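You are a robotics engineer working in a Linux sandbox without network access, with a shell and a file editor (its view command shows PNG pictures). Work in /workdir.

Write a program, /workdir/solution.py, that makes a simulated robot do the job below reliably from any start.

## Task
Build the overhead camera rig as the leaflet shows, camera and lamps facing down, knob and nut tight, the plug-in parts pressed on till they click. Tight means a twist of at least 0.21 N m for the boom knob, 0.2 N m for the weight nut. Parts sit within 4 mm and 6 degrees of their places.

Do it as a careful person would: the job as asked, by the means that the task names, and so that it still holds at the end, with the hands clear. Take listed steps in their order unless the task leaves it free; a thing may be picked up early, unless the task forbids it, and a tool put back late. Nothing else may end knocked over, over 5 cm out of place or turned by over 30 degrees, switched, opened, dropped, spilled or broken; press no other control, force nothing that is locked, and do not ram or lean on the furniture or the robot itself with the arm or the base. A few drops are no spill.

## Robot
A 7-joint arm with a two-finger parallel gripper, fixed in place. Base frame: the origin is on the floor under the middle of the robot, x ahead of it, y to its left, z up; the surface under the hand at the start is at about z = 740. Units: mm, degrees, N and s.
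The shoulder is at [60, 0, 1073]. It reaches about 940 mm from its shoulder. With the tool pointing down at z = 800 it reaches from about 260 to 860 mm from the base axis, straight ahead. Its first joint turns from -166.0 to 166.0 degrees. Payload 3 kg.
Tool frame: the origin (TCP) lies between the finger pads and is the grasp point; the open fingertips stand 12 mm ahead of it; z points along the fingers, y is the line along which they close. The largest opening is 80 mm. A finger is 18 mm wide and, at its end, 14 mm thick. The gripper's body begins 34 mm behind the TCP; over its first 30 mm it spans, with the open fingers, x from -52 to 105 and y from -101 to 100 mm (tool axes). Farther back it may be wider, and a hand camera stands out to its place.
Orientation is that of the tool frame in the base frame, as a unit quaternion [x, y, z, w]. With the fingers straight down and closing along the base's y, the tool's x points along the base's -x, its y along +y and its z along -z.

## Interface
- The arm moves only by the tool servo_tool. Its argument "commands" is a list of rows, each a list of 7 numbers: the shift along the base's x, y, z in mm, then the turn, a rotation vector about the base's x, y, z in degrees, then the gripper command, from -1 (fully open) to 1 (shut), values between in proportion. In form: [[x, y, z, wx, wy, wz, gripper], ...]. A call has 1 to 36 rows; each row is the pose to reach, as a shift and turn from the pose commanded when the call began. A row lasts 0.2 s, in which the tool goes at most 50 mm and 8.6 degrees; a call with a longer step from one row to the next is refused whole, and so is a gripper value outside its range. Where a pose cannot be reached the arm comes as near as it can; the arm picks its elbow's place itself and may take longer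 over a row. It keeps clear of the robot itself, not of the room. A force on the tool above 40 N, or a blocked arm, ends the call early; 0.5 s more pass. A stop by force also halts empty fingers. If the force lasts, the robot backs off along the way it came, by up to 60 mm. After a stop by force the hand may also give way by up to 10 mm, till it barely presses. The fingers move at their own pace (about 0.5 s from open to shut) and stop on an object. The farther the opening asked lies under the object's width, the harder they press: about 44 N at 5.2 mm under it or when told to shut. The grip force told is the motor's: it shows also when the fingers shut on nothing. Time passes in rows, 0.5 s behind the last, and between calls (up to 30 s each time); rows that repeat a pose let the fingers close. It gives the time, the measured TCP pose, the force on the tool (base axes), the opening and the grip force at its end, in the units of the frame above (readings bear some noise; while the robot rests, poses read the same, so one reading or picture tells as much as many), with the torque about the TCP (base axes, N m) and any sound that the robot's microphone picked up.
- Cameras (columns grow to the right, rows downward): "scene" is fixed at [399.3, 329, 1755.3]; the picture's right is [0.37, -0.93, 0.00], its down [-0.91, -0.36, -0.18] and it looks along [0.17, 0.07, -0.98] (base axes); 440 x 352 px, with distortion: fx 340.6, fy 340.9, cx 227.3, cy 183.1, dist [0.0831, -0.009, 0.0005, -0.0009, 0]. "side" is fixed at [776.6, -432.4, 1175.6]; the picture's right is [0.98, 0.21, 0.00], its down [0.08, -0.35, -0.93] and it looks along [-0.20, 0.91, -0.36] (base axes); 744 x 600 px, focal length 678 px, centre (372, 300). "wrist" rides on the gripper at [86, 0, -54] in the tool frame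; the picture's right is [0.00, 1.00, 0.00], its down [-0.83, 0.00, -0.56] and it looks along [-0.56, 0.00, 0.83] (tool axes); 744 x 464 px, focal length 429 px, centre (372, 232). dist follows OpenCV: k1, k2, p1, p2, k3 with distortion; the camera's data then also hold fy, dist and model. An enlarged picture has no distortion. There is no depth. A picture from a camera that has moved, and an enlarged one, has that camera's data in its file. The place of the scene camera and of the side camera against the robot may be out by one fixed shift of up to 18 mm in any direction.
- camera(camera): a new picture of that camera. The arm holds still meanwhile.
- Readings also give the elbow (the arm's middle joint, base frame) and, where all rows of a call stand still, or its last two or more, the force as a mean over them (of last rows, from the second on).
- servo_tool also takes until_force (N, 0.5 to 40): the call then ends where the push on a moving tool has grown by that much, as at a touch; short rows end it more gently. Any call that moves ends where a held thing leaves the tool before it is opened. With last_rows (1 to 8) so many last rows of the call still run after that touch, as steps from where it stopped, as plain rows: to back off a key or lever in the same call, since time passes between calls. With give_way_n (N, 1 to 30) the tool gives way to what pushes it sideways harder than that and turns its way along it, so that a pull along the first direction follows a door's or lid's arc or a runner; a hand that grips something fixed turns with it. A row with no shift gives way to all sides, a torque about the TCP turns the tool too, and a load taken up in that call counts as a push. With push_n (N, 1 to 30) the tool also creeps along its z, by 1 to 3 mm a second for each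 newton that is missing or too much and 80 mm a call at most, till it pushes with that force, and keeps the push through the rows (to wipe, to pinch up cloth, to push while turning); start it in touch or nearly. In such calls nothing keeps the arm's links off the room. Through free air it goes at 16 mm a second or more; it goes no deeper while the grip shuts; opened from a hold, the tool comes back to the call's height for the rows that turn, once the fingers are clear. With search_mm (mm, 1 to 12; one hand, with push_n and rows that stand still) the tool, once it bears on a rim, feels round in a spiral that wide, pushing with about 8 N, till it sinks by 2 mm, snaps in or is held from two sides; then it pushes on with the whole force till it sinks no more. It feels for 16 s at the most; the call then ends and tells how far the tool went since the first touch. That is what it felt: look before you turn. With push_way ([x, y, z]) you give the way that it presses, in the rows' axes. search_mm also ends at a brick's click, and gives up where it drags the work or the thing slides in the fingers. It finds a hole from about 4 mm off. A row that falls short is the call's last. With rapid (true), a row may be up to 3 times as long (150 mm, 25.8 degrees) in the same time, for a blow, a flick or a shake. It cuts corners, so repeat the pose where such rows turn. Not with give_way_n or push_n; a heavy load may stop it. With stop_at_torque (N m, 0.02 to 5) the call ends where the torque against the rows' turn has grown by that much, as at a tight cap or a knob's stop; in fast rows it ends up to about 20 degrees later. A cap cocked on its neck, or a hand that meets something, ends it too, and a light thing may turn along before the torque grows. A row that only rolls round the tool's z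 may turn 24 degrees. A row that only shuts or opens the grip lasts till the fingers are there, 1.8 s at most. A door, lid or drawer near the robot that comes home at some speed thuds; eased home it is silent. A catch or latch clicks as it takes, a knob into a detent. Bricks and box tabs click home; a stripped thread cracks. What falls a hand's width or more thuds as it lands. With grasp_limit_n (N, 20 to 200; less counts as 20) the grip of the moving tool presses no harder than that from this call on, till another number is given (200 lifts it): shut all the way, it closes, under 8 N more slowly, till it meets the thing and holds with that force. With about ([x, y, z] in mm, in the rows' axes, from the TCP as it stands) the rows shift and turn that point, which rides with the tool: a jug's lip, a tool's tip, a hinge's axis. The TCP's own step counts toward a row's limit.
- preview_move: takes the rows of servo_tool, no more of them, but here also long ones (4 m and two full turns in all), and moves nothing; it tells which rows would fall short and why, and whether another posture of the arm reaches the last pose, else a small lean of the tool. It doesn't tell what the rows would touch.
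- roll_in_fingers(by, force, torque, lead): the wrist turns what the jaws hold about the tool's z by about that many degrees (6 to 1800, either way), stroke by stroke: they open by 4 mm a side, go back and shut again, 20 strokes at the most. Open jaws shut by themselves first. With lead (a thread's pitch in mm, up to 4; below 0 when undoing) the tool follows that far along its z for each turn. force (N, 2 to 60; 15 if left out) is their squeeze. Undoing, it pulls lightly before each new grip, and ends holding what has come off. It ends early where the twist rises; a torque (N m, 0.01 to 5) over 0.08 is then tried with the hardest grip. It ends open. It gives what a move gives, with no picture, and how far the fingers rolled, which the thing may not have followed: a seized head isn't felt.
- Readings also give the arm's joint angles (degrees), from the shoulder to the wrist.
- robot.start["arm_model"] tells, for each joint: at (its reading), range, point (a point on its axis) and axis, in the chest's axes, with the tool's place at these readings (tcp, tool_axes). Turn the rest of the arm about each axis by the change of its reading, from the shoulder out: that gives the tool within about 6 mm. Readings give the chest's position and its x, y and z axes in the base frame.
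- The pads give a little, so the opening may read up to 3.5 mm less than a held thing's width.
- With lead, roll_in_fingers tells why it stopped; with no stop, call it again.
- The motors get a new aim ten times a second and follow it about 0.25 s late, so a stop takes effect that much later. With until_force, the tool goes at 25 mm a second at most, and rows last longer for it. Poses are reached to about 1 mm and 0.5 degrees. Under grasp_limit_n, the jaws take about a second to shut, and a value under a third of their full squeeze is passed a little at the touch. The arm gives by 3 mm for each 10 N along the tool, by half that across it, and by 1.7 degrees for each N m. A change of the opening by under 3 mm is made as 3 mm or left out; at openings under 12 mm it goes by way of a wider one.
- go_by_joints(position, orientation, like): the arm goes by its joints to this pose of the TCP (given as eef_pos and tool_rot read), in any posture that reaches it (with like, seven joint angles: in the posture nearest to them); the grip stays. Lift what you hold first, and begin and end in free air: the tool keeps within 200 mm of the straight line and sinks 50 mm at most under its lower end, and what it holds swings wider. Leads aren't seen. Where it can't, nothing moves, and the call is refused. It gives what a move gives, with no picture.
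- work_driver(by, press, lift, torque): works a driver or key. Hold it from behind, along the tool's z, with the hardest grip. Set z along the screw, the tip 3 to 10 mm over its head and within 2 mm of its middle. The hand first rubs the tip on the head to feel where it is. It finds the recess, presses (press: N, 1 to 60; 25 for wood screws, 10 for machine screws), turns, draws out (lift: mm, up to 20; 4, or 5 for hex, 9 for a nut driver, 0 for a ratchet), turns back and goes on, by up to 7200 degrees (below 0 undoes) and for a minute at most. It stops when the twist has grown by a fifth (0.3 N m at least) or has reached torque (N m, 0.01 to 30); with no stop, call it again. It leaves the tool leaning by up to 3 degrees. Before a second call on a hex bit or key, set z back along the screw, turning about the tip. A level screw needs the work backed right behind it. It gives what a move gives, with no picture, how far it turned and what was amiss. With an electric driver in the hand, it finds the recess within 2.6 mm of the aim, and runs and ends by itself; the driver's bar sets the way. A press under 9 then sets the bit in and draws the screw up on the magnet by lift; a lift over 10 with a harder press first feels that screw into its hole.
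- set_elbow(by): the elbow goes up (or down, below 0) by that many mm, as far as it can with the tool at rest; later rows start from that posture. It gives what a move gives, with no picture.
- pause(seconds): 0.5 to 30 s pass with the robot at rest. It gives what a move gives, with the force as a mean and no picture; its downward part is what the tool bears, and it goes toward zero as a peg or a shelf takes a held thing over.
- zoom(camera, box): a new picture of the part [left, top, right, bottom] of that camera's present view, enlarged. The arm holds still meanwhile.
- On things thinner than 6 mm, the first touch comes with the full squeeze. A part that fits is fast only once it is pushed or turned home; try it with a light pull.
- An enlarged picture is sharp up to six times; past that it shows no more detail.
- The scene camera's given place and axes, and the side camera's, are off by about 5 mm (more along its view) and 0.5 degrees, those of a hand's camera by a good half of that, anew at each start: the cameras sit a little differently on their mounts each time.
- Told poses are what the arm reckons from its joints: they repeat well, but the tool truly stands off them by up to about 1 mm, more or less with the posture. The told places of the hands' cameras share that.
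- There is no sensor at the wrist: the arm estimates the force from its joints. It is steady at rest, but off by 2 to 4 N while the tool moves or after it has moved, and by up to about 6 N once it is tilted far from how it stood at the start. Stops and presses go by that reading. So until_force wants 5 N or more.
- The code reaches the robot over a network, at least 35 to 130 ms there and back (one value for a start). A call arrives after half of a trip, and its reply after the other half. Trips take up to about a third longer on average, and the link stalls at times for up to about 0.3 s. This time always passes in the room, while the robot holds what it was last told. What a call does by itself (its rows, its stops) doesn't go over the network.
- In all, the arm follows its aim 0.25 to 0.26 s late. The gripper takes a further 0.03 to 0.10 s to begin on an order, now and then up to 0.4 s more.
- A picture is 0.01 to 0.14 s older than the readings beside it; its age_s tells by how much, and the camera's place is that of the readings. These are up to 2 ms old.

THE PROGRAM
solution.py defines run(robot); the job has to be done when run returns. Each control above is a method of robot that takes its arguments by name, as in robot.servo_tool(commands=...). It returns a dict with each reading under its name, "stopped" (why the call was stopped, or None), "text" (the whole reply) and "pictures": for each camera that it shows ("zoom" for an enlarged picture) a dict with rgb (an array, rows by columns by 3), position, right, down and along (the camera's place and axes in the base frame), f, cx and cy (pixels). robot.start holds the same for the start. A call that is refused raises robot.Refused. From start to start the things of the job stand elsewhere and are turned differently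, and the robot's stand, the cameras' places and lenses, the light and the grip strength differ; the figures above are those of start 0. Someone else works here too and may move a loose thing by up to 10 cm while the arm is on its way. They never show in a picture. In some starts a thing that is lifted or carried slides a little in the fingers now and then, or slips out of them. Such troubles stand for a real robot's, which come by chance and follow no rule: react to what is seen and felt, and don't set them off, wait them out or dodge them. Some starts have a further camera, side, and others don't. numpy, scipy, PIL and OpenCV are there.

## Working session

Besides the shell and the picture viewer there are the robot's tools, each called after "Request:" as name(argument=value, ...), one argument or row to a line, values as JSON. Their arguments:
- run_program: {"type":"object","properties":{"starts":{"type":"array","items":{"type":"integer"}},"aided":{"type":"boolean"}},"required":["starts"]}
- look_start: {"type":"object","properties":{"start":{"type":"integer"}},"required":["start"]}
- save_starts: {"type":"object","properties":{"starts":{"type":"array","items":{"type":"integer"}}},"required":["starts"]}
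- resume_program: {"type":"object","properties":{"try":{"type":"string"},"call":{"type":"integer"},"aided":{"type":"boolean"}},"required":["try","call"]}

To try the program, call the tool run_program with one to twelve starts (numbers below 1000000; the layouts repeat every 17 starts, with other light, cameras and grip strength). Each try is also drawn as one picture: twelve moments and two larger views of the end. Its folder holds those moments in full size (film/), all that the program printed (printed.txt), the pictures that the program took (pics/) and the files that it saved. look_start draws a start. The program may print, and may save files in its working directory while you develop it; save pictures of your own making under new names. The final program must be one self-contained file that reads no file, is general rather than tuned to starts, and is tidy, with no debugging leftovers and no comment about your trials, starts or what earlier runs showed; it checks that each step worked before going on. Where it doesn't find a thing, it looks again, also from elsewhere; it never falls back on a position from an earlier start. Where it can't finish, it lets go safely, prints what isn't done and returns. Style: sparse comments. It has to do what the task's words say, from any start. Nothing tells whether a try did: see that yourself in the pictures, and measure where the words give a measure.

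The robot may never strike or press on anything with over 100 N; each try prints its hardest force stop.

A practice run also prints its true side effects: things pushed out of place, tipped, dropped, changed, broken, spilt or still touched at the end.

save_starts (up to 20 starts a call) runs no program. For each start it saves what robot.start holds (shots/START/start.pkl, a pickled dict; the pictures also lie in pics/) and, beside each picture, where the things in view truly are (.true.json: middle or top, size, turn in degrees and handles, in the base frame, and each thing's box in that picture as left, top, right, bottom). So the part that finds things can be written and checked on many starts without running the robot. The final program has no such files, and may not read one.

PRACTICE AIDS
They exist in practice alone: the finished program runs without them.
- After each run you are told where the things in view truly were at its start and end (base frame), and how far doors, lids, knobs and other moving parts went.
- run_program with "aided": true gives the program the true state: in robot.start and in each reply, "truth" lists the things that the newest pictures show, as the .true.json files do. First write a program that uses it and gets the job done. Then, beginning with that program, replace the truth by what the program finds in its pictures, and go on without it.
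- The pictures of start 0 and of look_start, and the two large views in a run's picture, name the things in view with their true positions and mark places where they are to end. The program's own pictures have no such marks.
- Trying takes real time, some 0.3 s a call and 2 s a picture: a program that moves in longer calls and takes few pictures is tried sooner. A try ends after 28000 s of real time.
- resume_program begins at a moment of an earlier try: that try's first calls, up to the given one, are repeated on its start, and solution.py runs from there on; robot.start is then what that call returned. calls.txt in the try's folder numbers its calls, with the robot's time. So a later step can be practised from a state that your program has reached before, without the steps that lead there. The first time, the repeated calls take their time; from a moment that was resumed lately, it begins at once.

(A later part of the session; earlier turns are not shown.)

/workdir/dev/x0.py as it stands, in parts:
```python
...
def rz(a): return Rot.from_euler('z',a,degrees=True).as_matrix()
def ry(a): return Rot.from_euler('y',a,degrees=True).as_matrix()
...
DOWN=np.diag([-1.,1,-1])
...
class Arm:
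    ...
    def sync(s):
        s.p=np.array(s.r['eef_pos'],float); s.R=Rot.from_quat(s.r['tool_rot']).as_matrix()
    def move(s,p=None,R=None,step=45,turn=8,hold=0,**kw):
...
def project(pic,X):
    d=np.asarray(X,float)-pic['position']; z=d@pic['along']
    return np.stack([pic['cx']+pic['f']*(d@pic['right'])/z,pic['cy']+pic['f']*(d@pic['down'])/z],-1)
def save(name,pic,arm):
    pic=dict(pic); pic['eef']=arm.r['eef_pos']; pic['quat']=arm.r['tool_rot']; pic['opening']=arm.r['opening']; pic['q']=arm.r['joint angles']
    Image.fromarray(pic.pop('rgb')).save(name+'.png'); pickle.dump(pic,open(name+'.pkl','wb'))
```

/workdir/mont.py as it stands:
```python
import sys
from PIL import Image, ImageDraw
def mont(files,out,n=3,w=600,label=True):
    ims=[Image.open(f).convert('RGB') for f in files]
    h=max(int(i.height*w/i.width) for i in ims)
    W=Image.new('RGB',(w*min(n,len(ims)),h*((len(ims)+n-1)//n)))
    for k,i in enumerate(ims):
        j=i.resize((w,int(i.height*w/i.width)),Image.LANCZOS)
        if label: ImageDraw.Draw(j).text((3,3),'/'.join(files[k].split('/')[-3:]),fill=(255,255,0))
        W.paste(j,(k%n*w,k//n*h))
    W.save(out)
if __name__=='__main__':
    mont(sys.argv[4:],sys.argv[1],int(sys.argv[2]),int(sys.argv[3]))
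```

View /tmp/m.png

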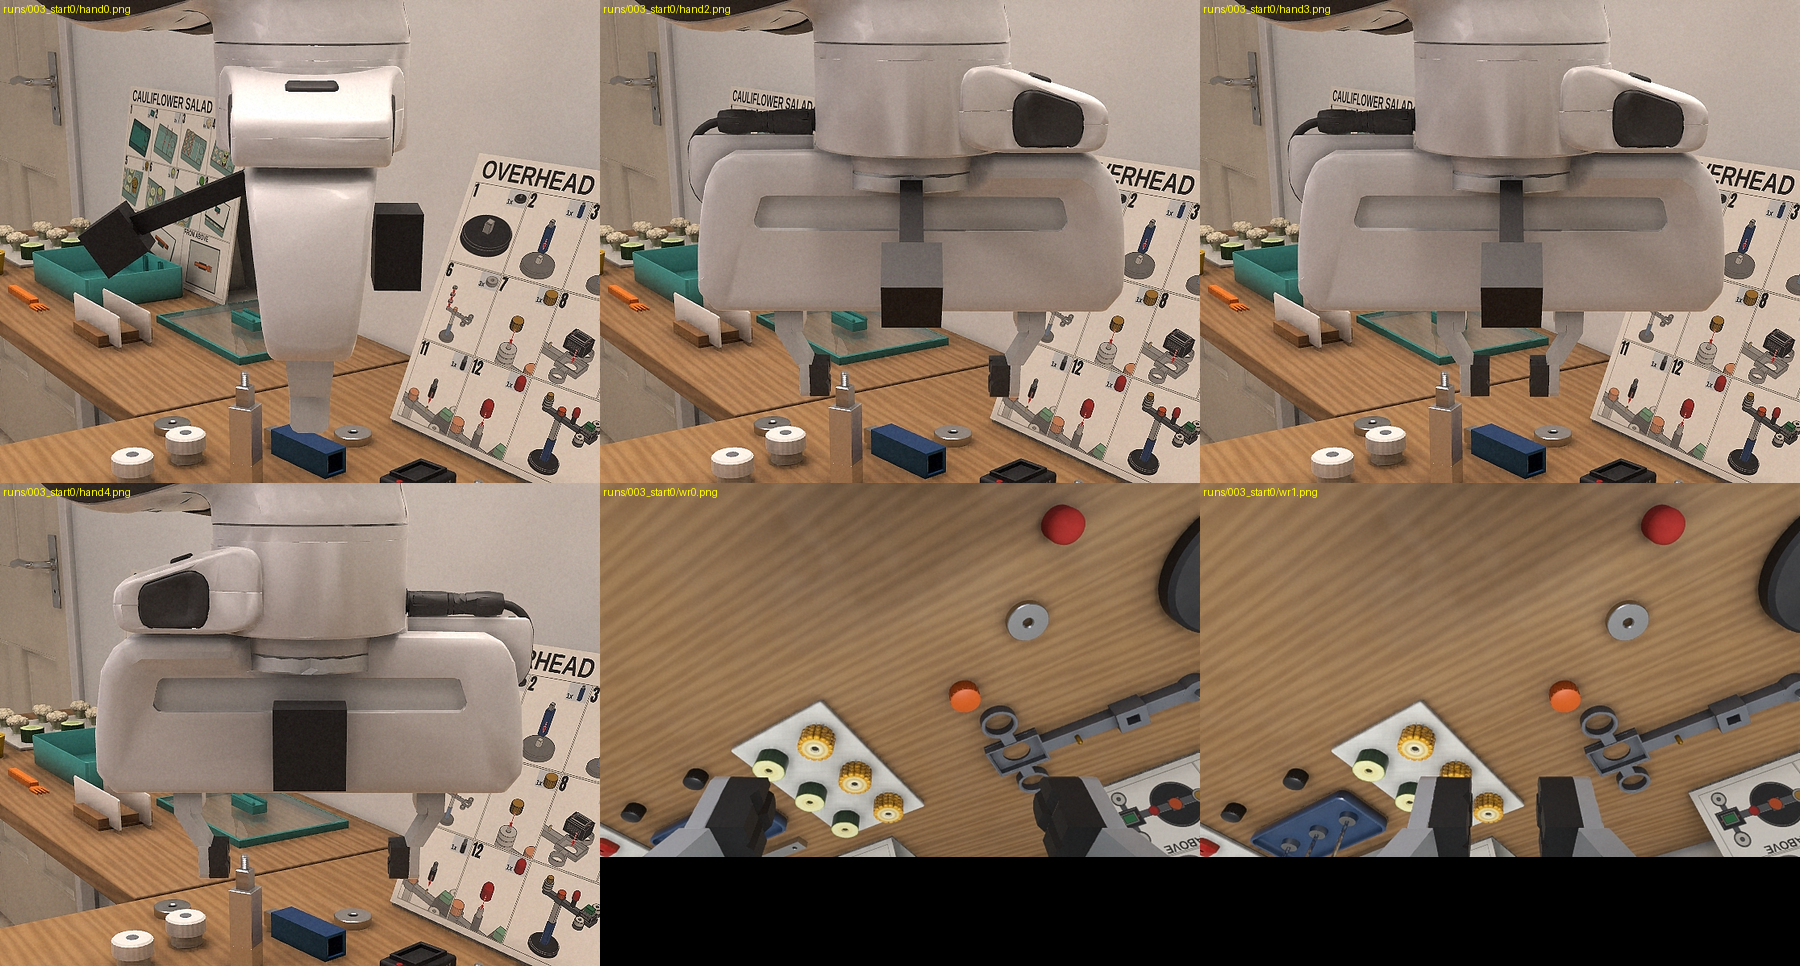

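```bash
cd /workdir; cat > dev/t_ik.py <<'E'
import sys; sys.path.insert(0,'dev')
from x0 import *
d=pickle.load(open('shots/0/start.pkl','rb'))
m=d['arm_model']; A=np.array(m['axis']); A/=np.linalg.norm(A,axis=1)[:,None]; Pt=np.array(m['point'])+d['chest position']; q0=np.array(m['at'])
tcp=np.array(m['tcp'])+d['chest position']; R0=np.array(m['tool_axes']).T
def fk(q):
    R=np.eye(3);t=np.zeros(3);ax=[];pt=[]
    for i in range(7):
        ax.append(R@A[i]);pt.append(R@Pt[i]+t)
        Ri=Rot.from_rotvec(A[i]*np.radians(q[i]-q0[i])).as_matrix()
        t=t+R@(Pt[i]-Ri@Pt[i]);R=R@Ri
    return R@tcp+t,R@R0,np.array(ax),np.array(pt)
np.set_printoptions(precision=2,suppress=True,linewidth=150)
p,R,ax,pt=fk(np.zeros(7)); print(p,R,ax,pt,sep='\n')
def track(q,p1,R1,n=40):
    p0,Ra,_,_=fk(q); w=Rot.from_matrix(R1@Ra.T).as_rotvec()
    for k in range(1,n+1):
        pk=p0+(p1-p0)*k/n; Rk=Rot.from_rotvec(w*k/n).as_matrix()@Ra
        for it in range(3):
            p,R,ax,pt=fk(q); J=np.vstack([np.cross(ax,p-pt).T/1000,ax.T])
            e=np.r_[(pk-p)/1000,Rot.from_matrix(Rk@R.T).as_rotvec()]
            q=q+np.degrees(np.linalg.pinv(J)@e)
    return q
q=q0.copy()
for p,quat,qt in (([499.7, 99.3, 999.7],[-0.001, 1.0, 0.001, -0.001],[42.6, -12.7, -29.8, 142.3, -8.1, 49.0, 18.8]),([666.7, 68.6, 999.6],[-0.105, 0.994, 0.0, -0.001],[36.1, 17.2, -31.9, 109.7, 10.9, 56.2, -12.9]),([666.9, 69.0, 999.9],[0.779, -0.627, -0.001, 0.001],[26.0, 15.7, -20.9, 109.8, 6.7, 55.7, -100.4]),([666.5, 68.8, 1000.3],[0.627, 0.779, 0.0, 0.0],[49.6, 20.7, -47.0, 109.6, 17.9, 57.3, 72.3])):
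    if qt[6]==72.3: q=track(q,np.array(p),rz(12)@DOWN)
    q=track(q,np.array(p),Rot.from_quat(quat).as_matrix()); print(q,qt,fk(np.array(qt))[0]-p); q=np.array(qt)
E
python3 dev/t_ik.py
```

```text
[ -27.98   -0.08 1980.14]
[[ 1. -0.  0.]
 [ 0.  1. -0.]
 [-0.  0.  1.]]
[[ 0.  0.  1.]
 [ 0.  1.  0.]
 [-0.  0.  1.]
 [-0.  1.  0.]
 [-0. -0.  1.]
 [-0.  1.  0.]
 [ 0. -0.  1.]]
[[  60.1     0.   1073.1 ]
 [  60.1     0.   1073.1 ]
 [  60.1     0.01 1389.14]
 [ 142.57   -0.04 1389.12]
 [  59.99   -0.02 1773.15]
 [  59.99   -0.02 1773.15]
 [ -28.     -0.08 1880.14]]
[ 43.96 -12.85 -31.07 142.35  -8.55  49.11  19.05] [42.6, -12.7, -29.8, 142.3, -8.1, 49.0, 18.8] [ 0.77 -0.46  0.65]
[ 36.98  17.35 -32.88 109.77  11.23  56.16 -13.08] [36.1, 17.2, -31.9, 109.7, 10.9, 56.2, -12.9] [0.12 0.4  0.32]
[  26.15   15.79  -21.07  109.78    6.78   55.79 -100.37] [26.0, 15.7, -20.9, 109.8, 6.7, 55.7, -100.4] [0.28 0.05 0.7 ]
[ 47.02  19.78 -44.03 109.66  16.29  56.93  73.33] [49.6, 20.7, -47.0, 109.6, 17.9, 57.3, 72.3] [-0.26 -0.12 -0.15]
```

```bash
cd /workdir; cat > dev/e2.py <<'E'
CAM=np.array([86,0,-54.])
def run(robot):
    a=Arm(robot)
    T={}
    for t in robot.start['truth']: T.setdefault(t['name'],t)
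    side=robot.start['pictures']['side']
    a.move([400,-200,1050],DOWN)
    def zoom(cam,pic,c,rad,name):
        u=project(pic,c); h=rad*pic['f']/((c-pic['position'])@pic['along']); H,W=pic['rgb'].shape[:2]
        h=max(h,H/12)
        z=robot.zoom(camera=cam,box=[float(u[0]-h*W/H),float(u[1]-h),float(u[0]+h*W/H),float(u[1]+h)])
        save(name,z['pictures']['zoom'],a)
    items=[(n.replace(' ','_'),np.array(t['centre']),max(t['size'])*.55+5) for n,t in T.items() if 'corn' not in n]
    b=T['boom arm']; d=rz(b['yaw'])[:,0]
    items+=[('boomA',np.array(b['centre'])+d*85-[0,0,15],90),('boomB',np.array(b['centre'])-d*80-[0,0,10],55),('boomC',np.array(b['centre'])-[0,0,15],50)]
    for n,c,rad in items: zoom('side',side,c,rad,n+'_s')
    w0=robot.start['pictures']['wrist']; R0=Rot.from_quat(robot.start['tool_rot']).as_matrix()
    for tag,psi,tilt,off in (('a',0,0,38),('b',90,0,38),('t',180,34,0)):
        a.move([500,-200,1020],rz(psi-20)@DOWN)
        for n,c,rad in items:
            az=np.degrees(np.arctan2(c[1],c[0]-60))
            R=rz(az+psi)@ry(tilt)@DOWN
            along=R@np.array([-np.sin(np.radians(34.2)),0,np.cos(np.radians(34.2))])
            dist=(215 if tag!='t' else 200)/-along[2]
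            if tag=='t' and c[0]>760: continue
            p=c-along*dist-R@CAM
            a.move(p,R,hold=2)
            Rm=Rot.from_quat(a.r['tool_rot']).as_matrix()
            pic=dict(w0,position=np.array(a.r['eef_pos'])+Rm@CAM,**{k:Rm@R0.T@w0[k] for k in('right','down','along')})
            zoom('wrist',pic,c,rad,n+'_'+tag)
E
cat dev/x0.py dev/e2.py > solution.py
```

```text
(no output)
```

Request:
run_program(
  starts=[10],
  aided=true,
)

```text
start 10: the program crashed; ended at 11 s after 21 calls; force stops 0; side effects: none; picture: runs/004_start10/film.png
truly, at the start (base frame, mm): rig base middle [648.0, -225.0, 761.0], turned -93.0 degrees; boom arm middle [612.0, -396.0, 768.0], turned 178.0 degrees; counterweight middle [635.0, 35.0, 745.0], turned 35.0 degrees; counterweight middle [618.0, -49.0, 745.0], turned 162.0 degrees; counterweight middle [829.0, -366.0, 745.0], turned 8.0 degrees; small camera middle [532.0, -101.0, 761.0], turned -4.0 degrees; puck lamp middle [778.0, 64.0, 755.0], turned 2.0 degrees; puck lamp middle [790.0, -139.0, 755.0], turned -42.0 degrees; thick pole middle [719.0, -61.0, 753.0], turned 171.0 degrees; thin pole middle [833.0, -19.0, 796.0], turned -67.0 degrees; boom knob middle [700.0, -568.0, 749.0], turned 141.0 degrees; weight nut middle [540.0, -5.0, 748.0], turned 138.0 degrees; camera battery middle [517.0, -165.0, 749.0], turned 37.0 degrees; plug-in microphone middle [775.0, -443.0, 750.0], turned 45.0 degrees; foam windshield middle [567.0, -522.0, 755.0], turned -4.0 degrees
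truly, at the end (base frame, mm): rig base middle [648.0, -225.0, 761.0], turned -93.0 degrees; boom arm middle [612.0, -396.0, 768.0], turned 178.0 degrees; counterweight middle [635.0, 35.0, 745.0], turned 35.0 degrees; counterweight middle [618.0, -49.0, 745.0], turned 162.0 degrees; counterweight middle [829.0, -366.0, 745.0], turned 8.0 degrees; small camera middle [532.0, -101.0, 761.0], turned -4.0 degrees; puck lamp middle [778.0, 64.0, 755.0], turned 2.0 degrees; puck lamp middle [790.0, -139.0, 755.0], turned -42.0 degrees; thick pole middle [719.0, -61.0, 753.0], turned 171.0 degrees; thin pole middle [833.0, -19.0, 796.0], turned -67.0 degrees; boom knob middle [700.0, -568.0, 749.0], turned 141.0 degrees; weight nut middle [540.0, -5.0, 748.0], turned 138.0 degrees; camera battery middle [517.0, -165.0, 749.0], turned 37.0 degrees; plug-in microphone middle [775.0, -443.0, 750.0], turned 45.0 degrees; foam windshield middle [567.0, -522.0, 755.0], turned -4.0 degrees; corn cob round middle [596.0, -677.0, 759.0], turned -90.0 degrees
Traceback (most recent call last):
  File "solution.py", line 65, in run
    zoom('wrist',pic,c,rad,n+'_'+tag)
    ~~~~^^^^^^^^^^^^^^^^^^^^^^^^^^^^^
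  File "solution.py", line 46, in zoom
    z=robot.zoom(camera=cam,box=[float(u[0]-h*W/H),float(u[1]-h),float(u[0]+h*W/H),float(u[1]+h)])
Refused: -10.465817805661459 is not a number from 0 to 744
```

```bash
cd /workdir; python3 - <<'E'
s=open('dev/e2.py').read()
s=s.replace("h=max(h,H/12)","h=min(max(h,H/12),H/2); u=np.clip(u,[h*W/H+.01,h+.01],[W-h*W/H-.01,H-h-.01])")
open('dev/e2.py','w').write(s)
E
cat dev/x0.py dev/e2.py > solution.py
```

```text
(no output)
```

Request:
run_program(
  starts=[10],
  aided=true,
)

```text
start 10: the program crashed; ended at 11 s after 21 calls; force stops 0; side effects: none; picture: runs/005_start10/film.png
truly, at the start (base frame, mm): rig base middle [648.0, -225.0, 761.0], turned -93.0 degrees; boom arm middle [612.0, -396.0, 768.0], turned 178.0 degrees; counterweight middle [635.0, 35.0, 745.0], turned 35.0 degrees; counterweight middle [618.0, -49.0, 745.0], turned 162.0 degrees; counterweight middle [829.0, -366.0, 745.0], turned 8.0 degrees; small camera middle [532.0, -101.0, 761.0], turned -4.0 degrees; puck lamp middle [778.0, 64.0, 755.0], turned 2.0 degrees; puck lamp middle [790.0, -139.0, 755.0], turned -42.0 degrees; thick pole middle [719.0, -61.0, 753.0], turned 171.0 degrees; thin pole middle [833.0, -19.0, 796.0], turned -67.0 degrees; boom knob middle [700.0, -568.0, 749.0], turned 141.0 degrees; weight nut middle [540.0, -5.0, 748.0], turned 138.0 degrees; camera battery middle [517.0, -165.0, 749.0], turned 37.0 degrees; plug-in microphone middle [775.0, -443.0, 750.0], turned 45.0 degrees; foam windshield middle [567.0, -522.0, 755.0], turned -4.0 degrees
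truly, at the end (base frame, mm): rig base middle [648.0, -225.0, 761.0], turned -93.0 degrees; boom arm middle [612.0, -396.0, 768.0], turned 178.0 degrees; counterweight middle [635.0, 35.0, 745.0], turned 35.0 degrees; counterweight middle [618.0, -49.0, 745.0], turned 162.0 degrees; counterweight middle [829.0, -366.0, 745.0], turned 8.0 degrees; small camera middle [532.0, -101.0, 761.0], turned -4.0 degrees; puck lamp middle [778.0, 64.0, 755.0], turned 2.0 degrees; puck lamp middle [790.0, -139.0, 755.0], turned -42.0 degrees; thick pole middle [719.0, -61.0, 753.0], turned 171.0 degrees; thin pole middle [833.0, -19.0, 796.0], turned -67.0 degrees; boom knob middle [700.0, -568.0, 749.0], turned 141.0 degrees; weight nut middle [540.0, -5.0, 748.0], turned 138.0 degrees; camera battery middle [517.0, -165.0, 749.0], turned 37.0 degrees; plug-in microphone middle [775.0, -443.0, 750.0], turned 45.0 degrees; foam windshield middle [567.0, -522.0, 755.0], turned -4.0 degrees; corn cob round middle [596.0, -677.0, 759.0], turned -90.0 degrees
Traceback (most recent call last):
  File "solution.py", line 65, in run
    zoom('wrist',pic,c,rad,n+'_'+tag)
    ~~~~^^^^^^^^^^^^^^^^^^^^^^^^^^^^^
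  File "solution.py", line 46, in zoom
    z=robot.zoom(camera=cam,box=[float(u[0]-h*W/H),float(u[1]-h),float(u[0]+h*W/H),float(u[1]+h)])
Refused: -0.009999999999990905 is not a number from 0 to 744
```

```bash
cd /workdir; sed -i 's|,H/2); u=|,H/2-1); u=|' dev/e2.py; cat dev/x0.py dev/e2.py > solution.py
```

```text
(no output)
```

Request:
run_program(
  starts=[10],
  aided=true,
)

```text
start 10: the program ran to its end; ended at 116 s after 103 calls; force stops 0; side effects: none; picture: runs/006_start10/film.png
truly, at the start (base frame, mm): rig base middle [648.0, -225.0, 761.0], turned -93.0 degrees; boom arm middle [612.0, -396.0, 768.0], turned 178.0 degrees; counterweight middle [635.0, 35.0, 745.0], turned 35.0 degrees; counterweight middle [618.0, -49.0, 745.0], turned 162.0 degrees; counterweight middle [829.0, -366.0, 745.0], turned 8.0 degrees; small camera middle [532.0, -101.0, 761.0], turned -4.0 degrees; puck lamp middle [778.0, 64.0, 755.0], turned 2.0 degrees; puck lamp middle [790.0, -139.0, 755.0], turned -42.0 degrees; thick pole middle [719.0, -61.0, 753.0], turned 171.0 degrees; thin pole middle [833.0, -19.0, 796.0], turned -67.0 degrees; boom knob middle [700.0, -568.0, 749.0], turned 141.0 degrees; weight nut middle [540.0, -5.0, 748.0], turned 138.0 degrees; camera battery middle [517.0, -165.0, 749.0], turned 37.0 degrees; plug-in microphone middle [775.0, -443.0, 750.0], turned 45.0 degrees; foam windshield middle [567.0, -522.0, 755.0], turned -4.0 degrees
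truly, at the end (base frame, mm): rig base middle [648.0, -225.0, 761.0], turned -93.0 degrees; boom arm middle [642.0, -336.0, 768.0], turned -177.0 degrees; counterweight middle [635.0, 35.0, 745.0], turned 35.0 degrees; counterweight middle [618.0, -49.0, 745.0], turned 162.0 degrees; counterweight middle [829.0, -366.0, 745.0], turned 8.0 degrees; small camera middle [532.0, -101.0, 761.0], turned -4.0 degrees; puck lamp middle [778.0, 64.0, 755.0], turned 2.0 degrees; puck lamp middle [790.0, -139.0, 755.0], turned -42.0 degrees; thick pole middle [719.0, -61.0, 753.0], turned 171.0 degrees; thin pole middle [833.0, -19.0, 796.0], turned -67.0 degrees; boom knob middle [700.0, -568.0, 749.0], turned 141.0 degrees; weight nut middle [540.0, -5.0, 748.0], turned 138.0 degrees; camera battery middle [517.0, -165.0, 749.0], turned 37.0 degrees; plug-in microphone middle [775.0, -443.0, 750.0], turned 45.0 degrees; foam windshield middle [567.0, -522.0, 755.0], turned -4.0 degrees; leaflet middle [955.0, -298.0, 882.0], turned -90.0 degrees
```

```bash
cd /workdir; R=runs/006_start10; ls $R/*.png | wc -l; python3 mont.py /tmp/m.png 3 620 $R/boom_arm_{s,a,t}.png $R/boomA_{s,b,t}.png $R/boomB_{s,b,t}.png;  python3 mont.py /tmp/m2.png 4 470 $R/{rig_base,thick_pole,thin_pole,small_camera,puck_lamp}_{s,a,b,t}.png 2>/dev/null || ls $R
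```

```text
58
boomA_a.pkl
boomA_a.png
boomA_b.pkl
boomA_b.png
boomA_s.pkl
boomA_s.png
boomA_t.pkl
boomA_t.png
boomB_a.pkl
boomB_a.png
boomB_b.pkl
boomB_b.png
boomB_s.pkl
boomB_s.png
boomB_t.pkl
boomB_t.png
boomC_a.pkl
boomC_a.png
boomC_b.pkl
boomC_b.png
boomC_s.pkl
boomC_s.png
boomC_t.pkl
boomC_t.png
boom_arm_a.pkl
boom_arm_a.png
boom_arm_b.pkl
boom_arm_b.png
boom_arm_s.pkl
boom_arm_s.png
boom_arm_t.pkl
boom_arm_t.png
boom_knob_a.pkl
boom_knob_a.png
boom_knob_b.pkl
boom_knob_b.png
boom_knob_s.pkl
boom_knob_s.png
boom_knob_t.pkl
boom_knob_t.png
calls.txt
camera_battery_a.pkl
camera_battery_a.png
camera_battery_b.pkl
camera_battery_b.png
camera_battery_s.pkl
camera_battery_s.png
camera_battery_t.pkl
camera_battery_t.png
counterweight_a.pkl
counterweight_a.png
counterweight_b.pkl
counterweight_b.png
counterweight_s.pkl
counterweight_s.png
counterweight_t.pkl
counterweight_t.png
film
film.png
foam_windshield_a.pkl
foam_windshield_a.png
foam_windshield_b.pkl
foam_windshield_b.png
foam_windshield_s.pkl
foam_windshield_s.png
foam_windshield_t.pkl
foam_windshield_t.png
pics
plug-in_microphone_a.pkl
plug-in_microphone_a.png
plug-in_microphone_b.pkl
plug-in_microphone_b.png
plug-in_microphone_s.pkl
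plug-in_microphone_s.png
printed.txt
puck_lamp_a.pkl
puck_lamp_a.png
puck_lamp_b.pkl
puck_lamp_b.png
puck_lamp_s.pkl
puck_lamp_s.png
rig_base_a.pkl
rig_base_a.png
rig_base_b.pkl
rig_base_b.png
rig_base_s.pkl
rig_base_s.png
rig_base_t.pkl
rig_base_t.png
small_camera_a.pkl
small_camera_a.png
small_camera_b.pkl
small_camera_b.png
small_camera_s.pkl
small_camera_s.png
small_camera_t.pkl
small_camera_t.png
solution.py
thick_pole_a.pkl
thick_pole_a.png
thick_pole_b.pkl
thick_pole_b.png
thick_pole_s.pkl
thick_pole_s.png
thick_pole_t.pkl
thick_pole_t.png
thin_pole_a.pkl
thin_pole_a.png
thin_pole_b.pkl
thin_pole_b.png
thin_pole_s.pkl
thin_pole_s.png
weight_nut_a.pkl
weight_nut_a.png
weight_nut_b.pkl
weight_nut_b.png
weight_nut_s.pkl
weight_nut_s.png
weight_nut_t.pkl
weight_nut_t.png
```

View /tmp/m.png

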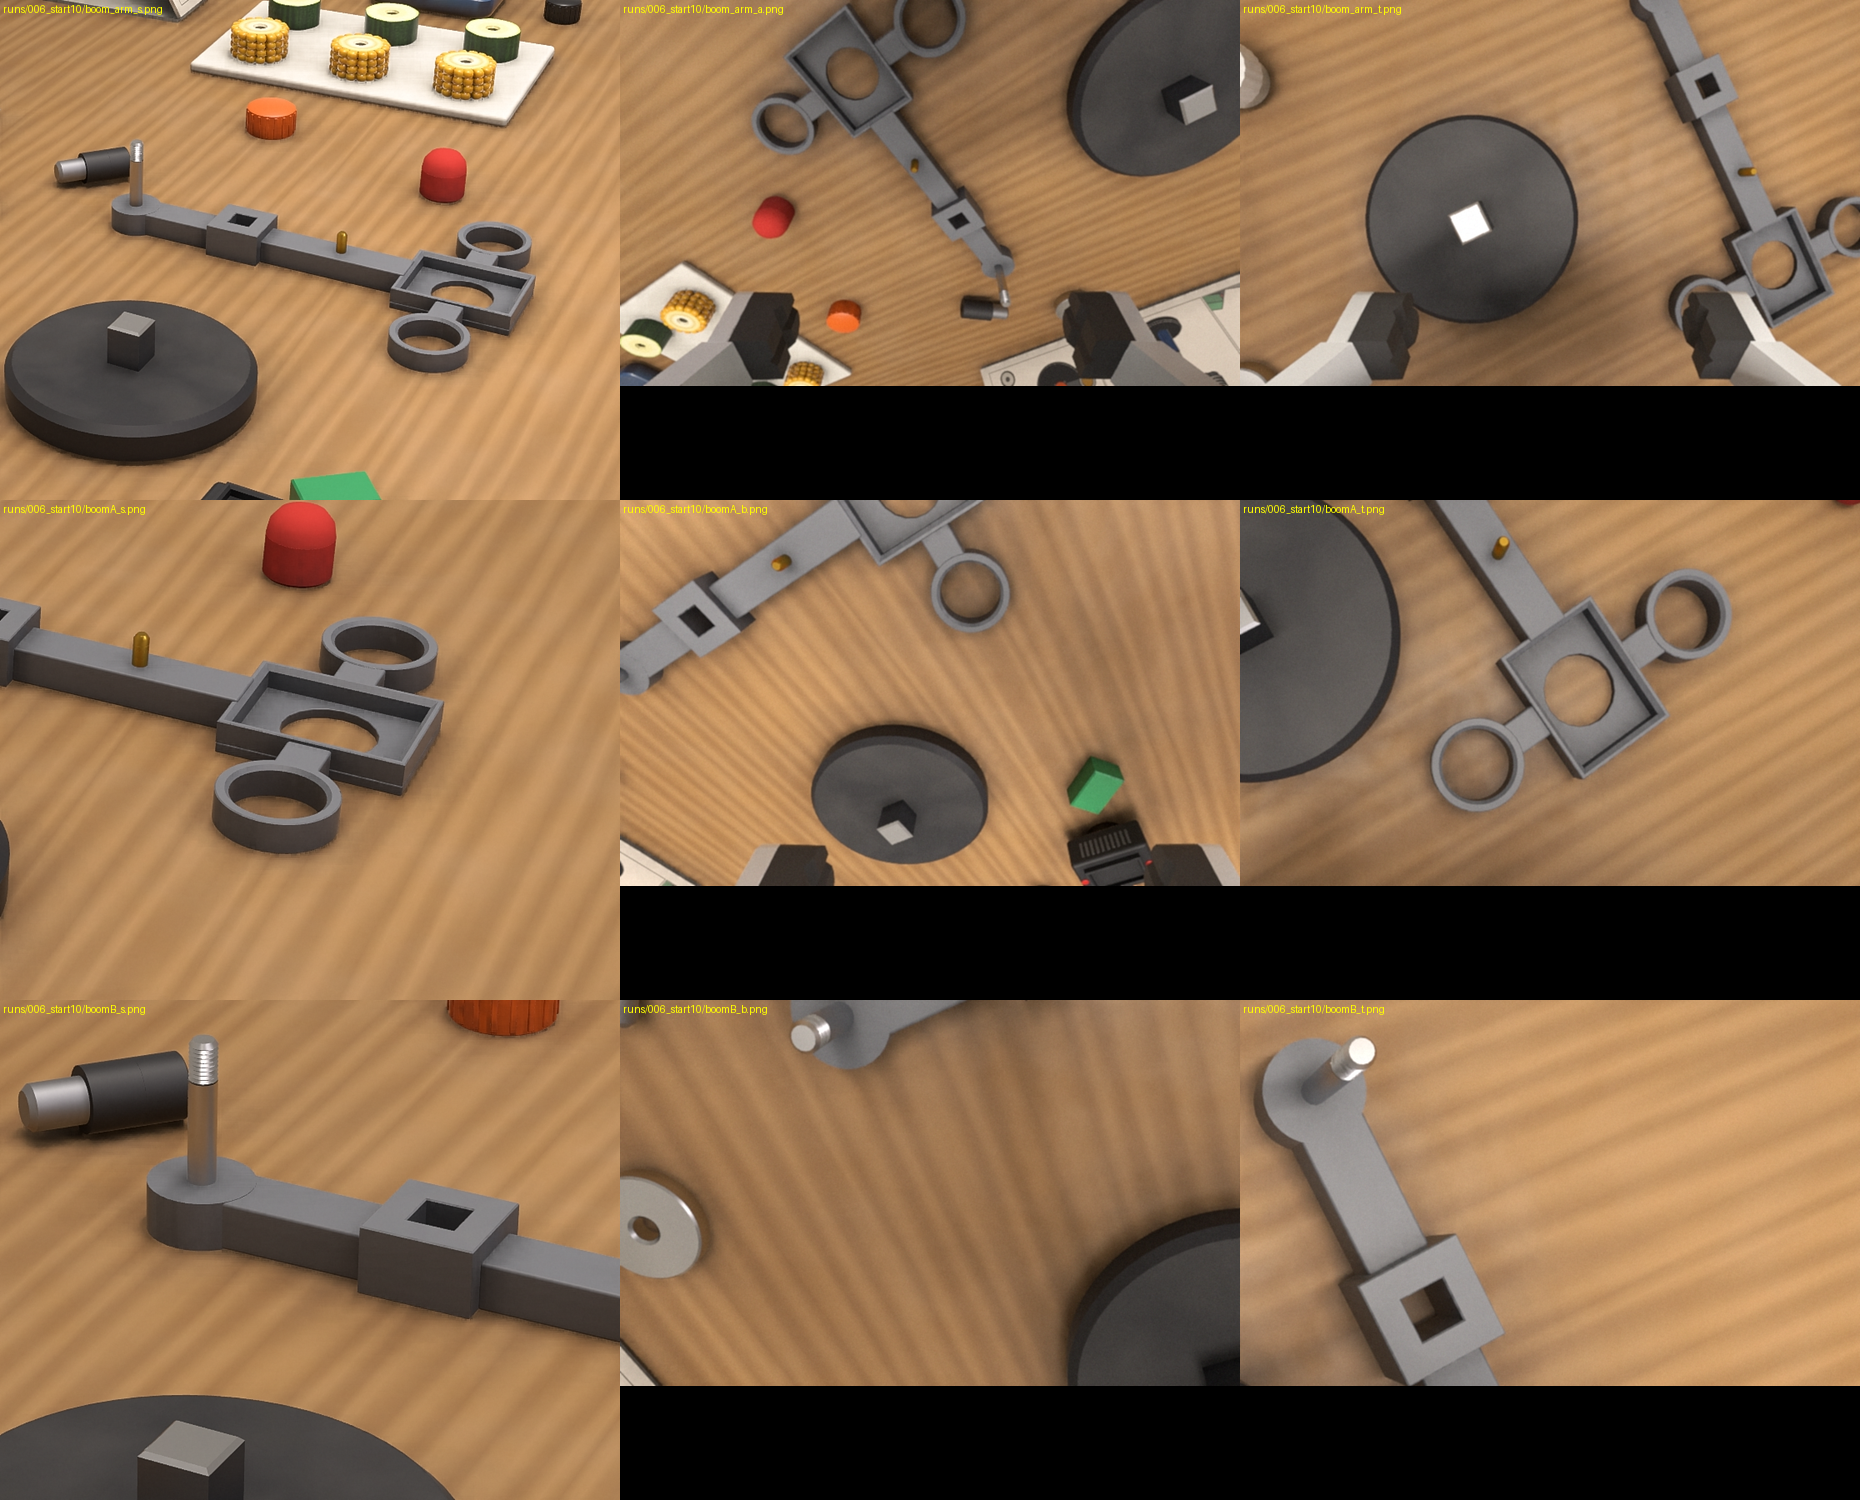

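```bash
cd /workdir; R=runs/006_start10; python3 - <<'E'
from PIL import Image
R='runs/006_start10/'
names=['rig_base_s','rig_base_a','thick_pole_s','thick_pole_a','thick_pole_t','thin_pole_s','thin_pole_a','small_camera_s','small_camera_a','small_camera_t','puck_lamp_s','puck_lamp_a','counterweight_s','counterweight_a','boom_knob_s','weight_nut_s','weight_nut_a','camera_battery_s','camera_battery_a','plug-in_microphone_s','plug-in_microphone_a','plug-in_microphone_b','foam_windshield_s','foam_windshield_a']
W=Image.new('RGB',(6*320,4*320))
for k,n in enumerate(names):
    i=Image.open(R+n+'.png'); h=i.height; i=i.crop((372-h//2,0,372+h//2,h)).resize((320,320),Image.LANCZOS); W.paste(i,(k%6*320,k//6*320))
W.save('/tmp/m.png')
E
```

```text
(no output)
```

View /tmp/m.png

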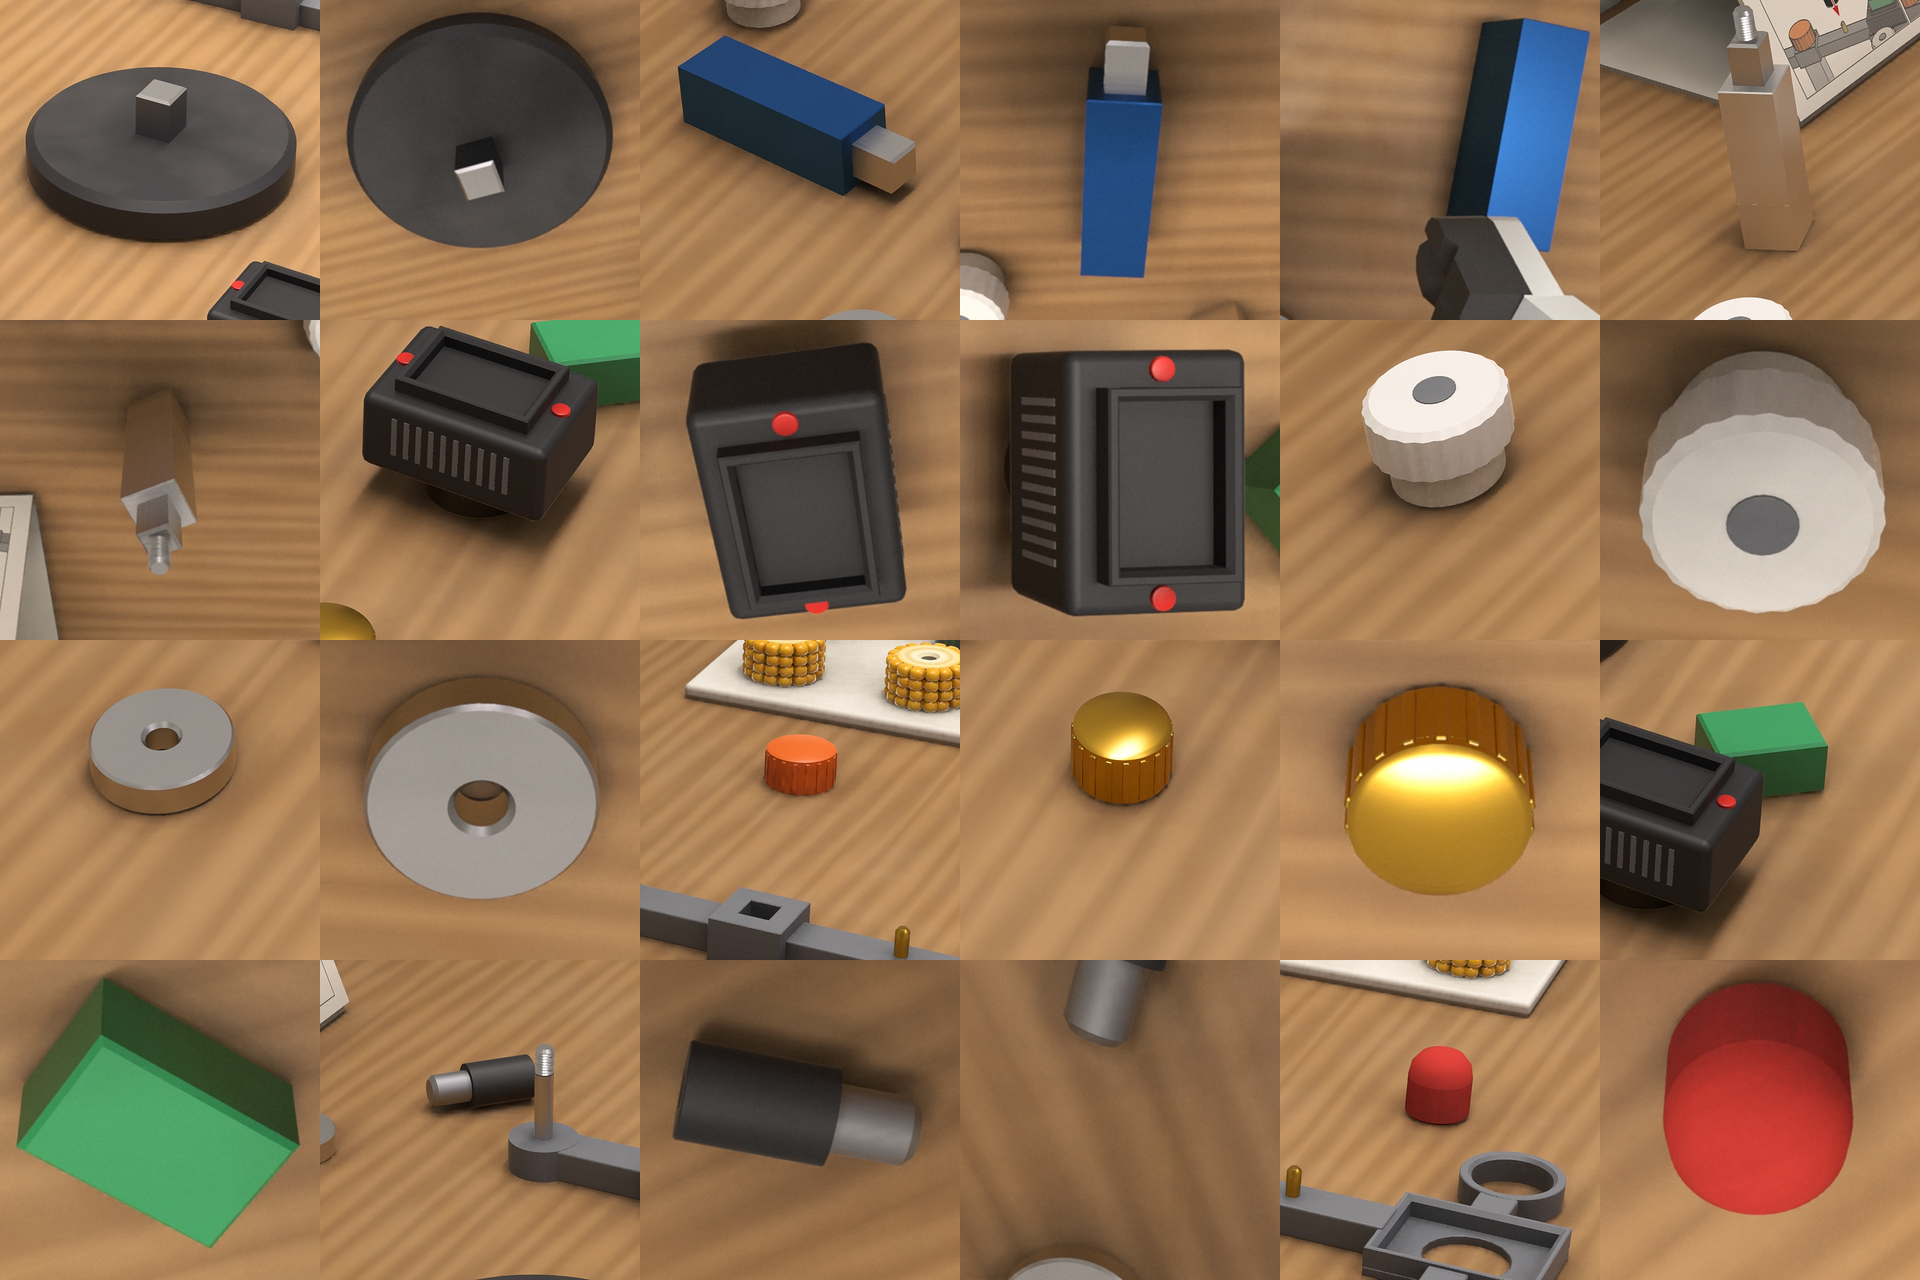

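```bash
cd /workdir; python3 - <<'E'
import pickle,glob,numpy as np,json
from scipy.spatial.transform import Rotation as R
np.set_printoptions(precision=3,suppress=True)
for f in sorted(glob.glob('runs/006_start10/*_[abt].pkl'))[:12]:
    p=pickle.load(open(f,'rb')); T=R.from_quat(p['quat']).as_matrix()
    print(f[17:],T.T@(p['position']-p['eef']),T.T@p['along'],T.T@p['right'],p['f'])
E
grep -l leaflet shots/*/pics/*.true.json runs/006_start10/pics/*.json | head -3; grep -h -o '"name": "leaflet"[^}]*' -r shots runs | head -3; ls runs/006_start10/pics | head -12
```

```text
boomA_a.pkl [ 85.237   0.098 -54.14 ] [-0.563  0.001  0.826] [ 0.     1.    -0.001] 671.1
boomA_b.pkl [ 86.109  -1.044 -53.987] [-0.564 -0.001  0.826] [-0.001  1.     0.001] 507.6
boomA_t.pkl [ 87.037  -0.25  -53.266] [-0.562 -0.001  0.827] [-0.001  1.    -0.   ] 571.7
boomB_a.pkl [ 85.182   0.277 -54.216] [-0.563 -0.001  0.826] [-0.002  1.    -0.001] 1097.7
boomB_b.pkl [ 86.293  -1.172 -54.203] [-0.562 -0.001  0.827] [-0.001  1.     0.001] 822.7
boomB_t.pkl [ 87.095   0.505 -53.359] [-0.563 -0.001  0.827] [-0.001  1.     0.   ] 935.7
boomC_a.pkl [ 85.152   0.351 -54.2  ] [-0.562 -0.001  0.827] [-0.002  1.     0.   ] 1207.1
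boomC_b.pkl [ 86.179  -1.317 -54.321] [-0.562  0.     0.827] [-0.  1. -0.] 909.6
boomC_t.pkl [ 86.983  -0.482 -53.789] [-0.562 -0.001  0.827] [-0.002  1.    -0.001] 1027.0
boom_arm_a.pkl [ 84.863   0.062 -54.152] [-0.562  0.001  0.827] [ 0.     1.    -0.001] 430.6
boom_arm_b.pkl [ 85.909  -1.052 -53.946] [-0.563 -0.001  0.827] [-0.001  1.     0.001] 430.6
boom_arm_t.pkl [ 87.144  -0.18  -53.698] [-0.562  0.     0.827] [-0.001  1.    -0.001] 430.6
000_scene.json
000_scene.png
000_side.json
000_side.png
000_wrist.json
000_wrist.png
002_zoom.json
002_zoom.png
003_zoom.json
003_zoom.png
004_zoom.json
004_zoom.png
```

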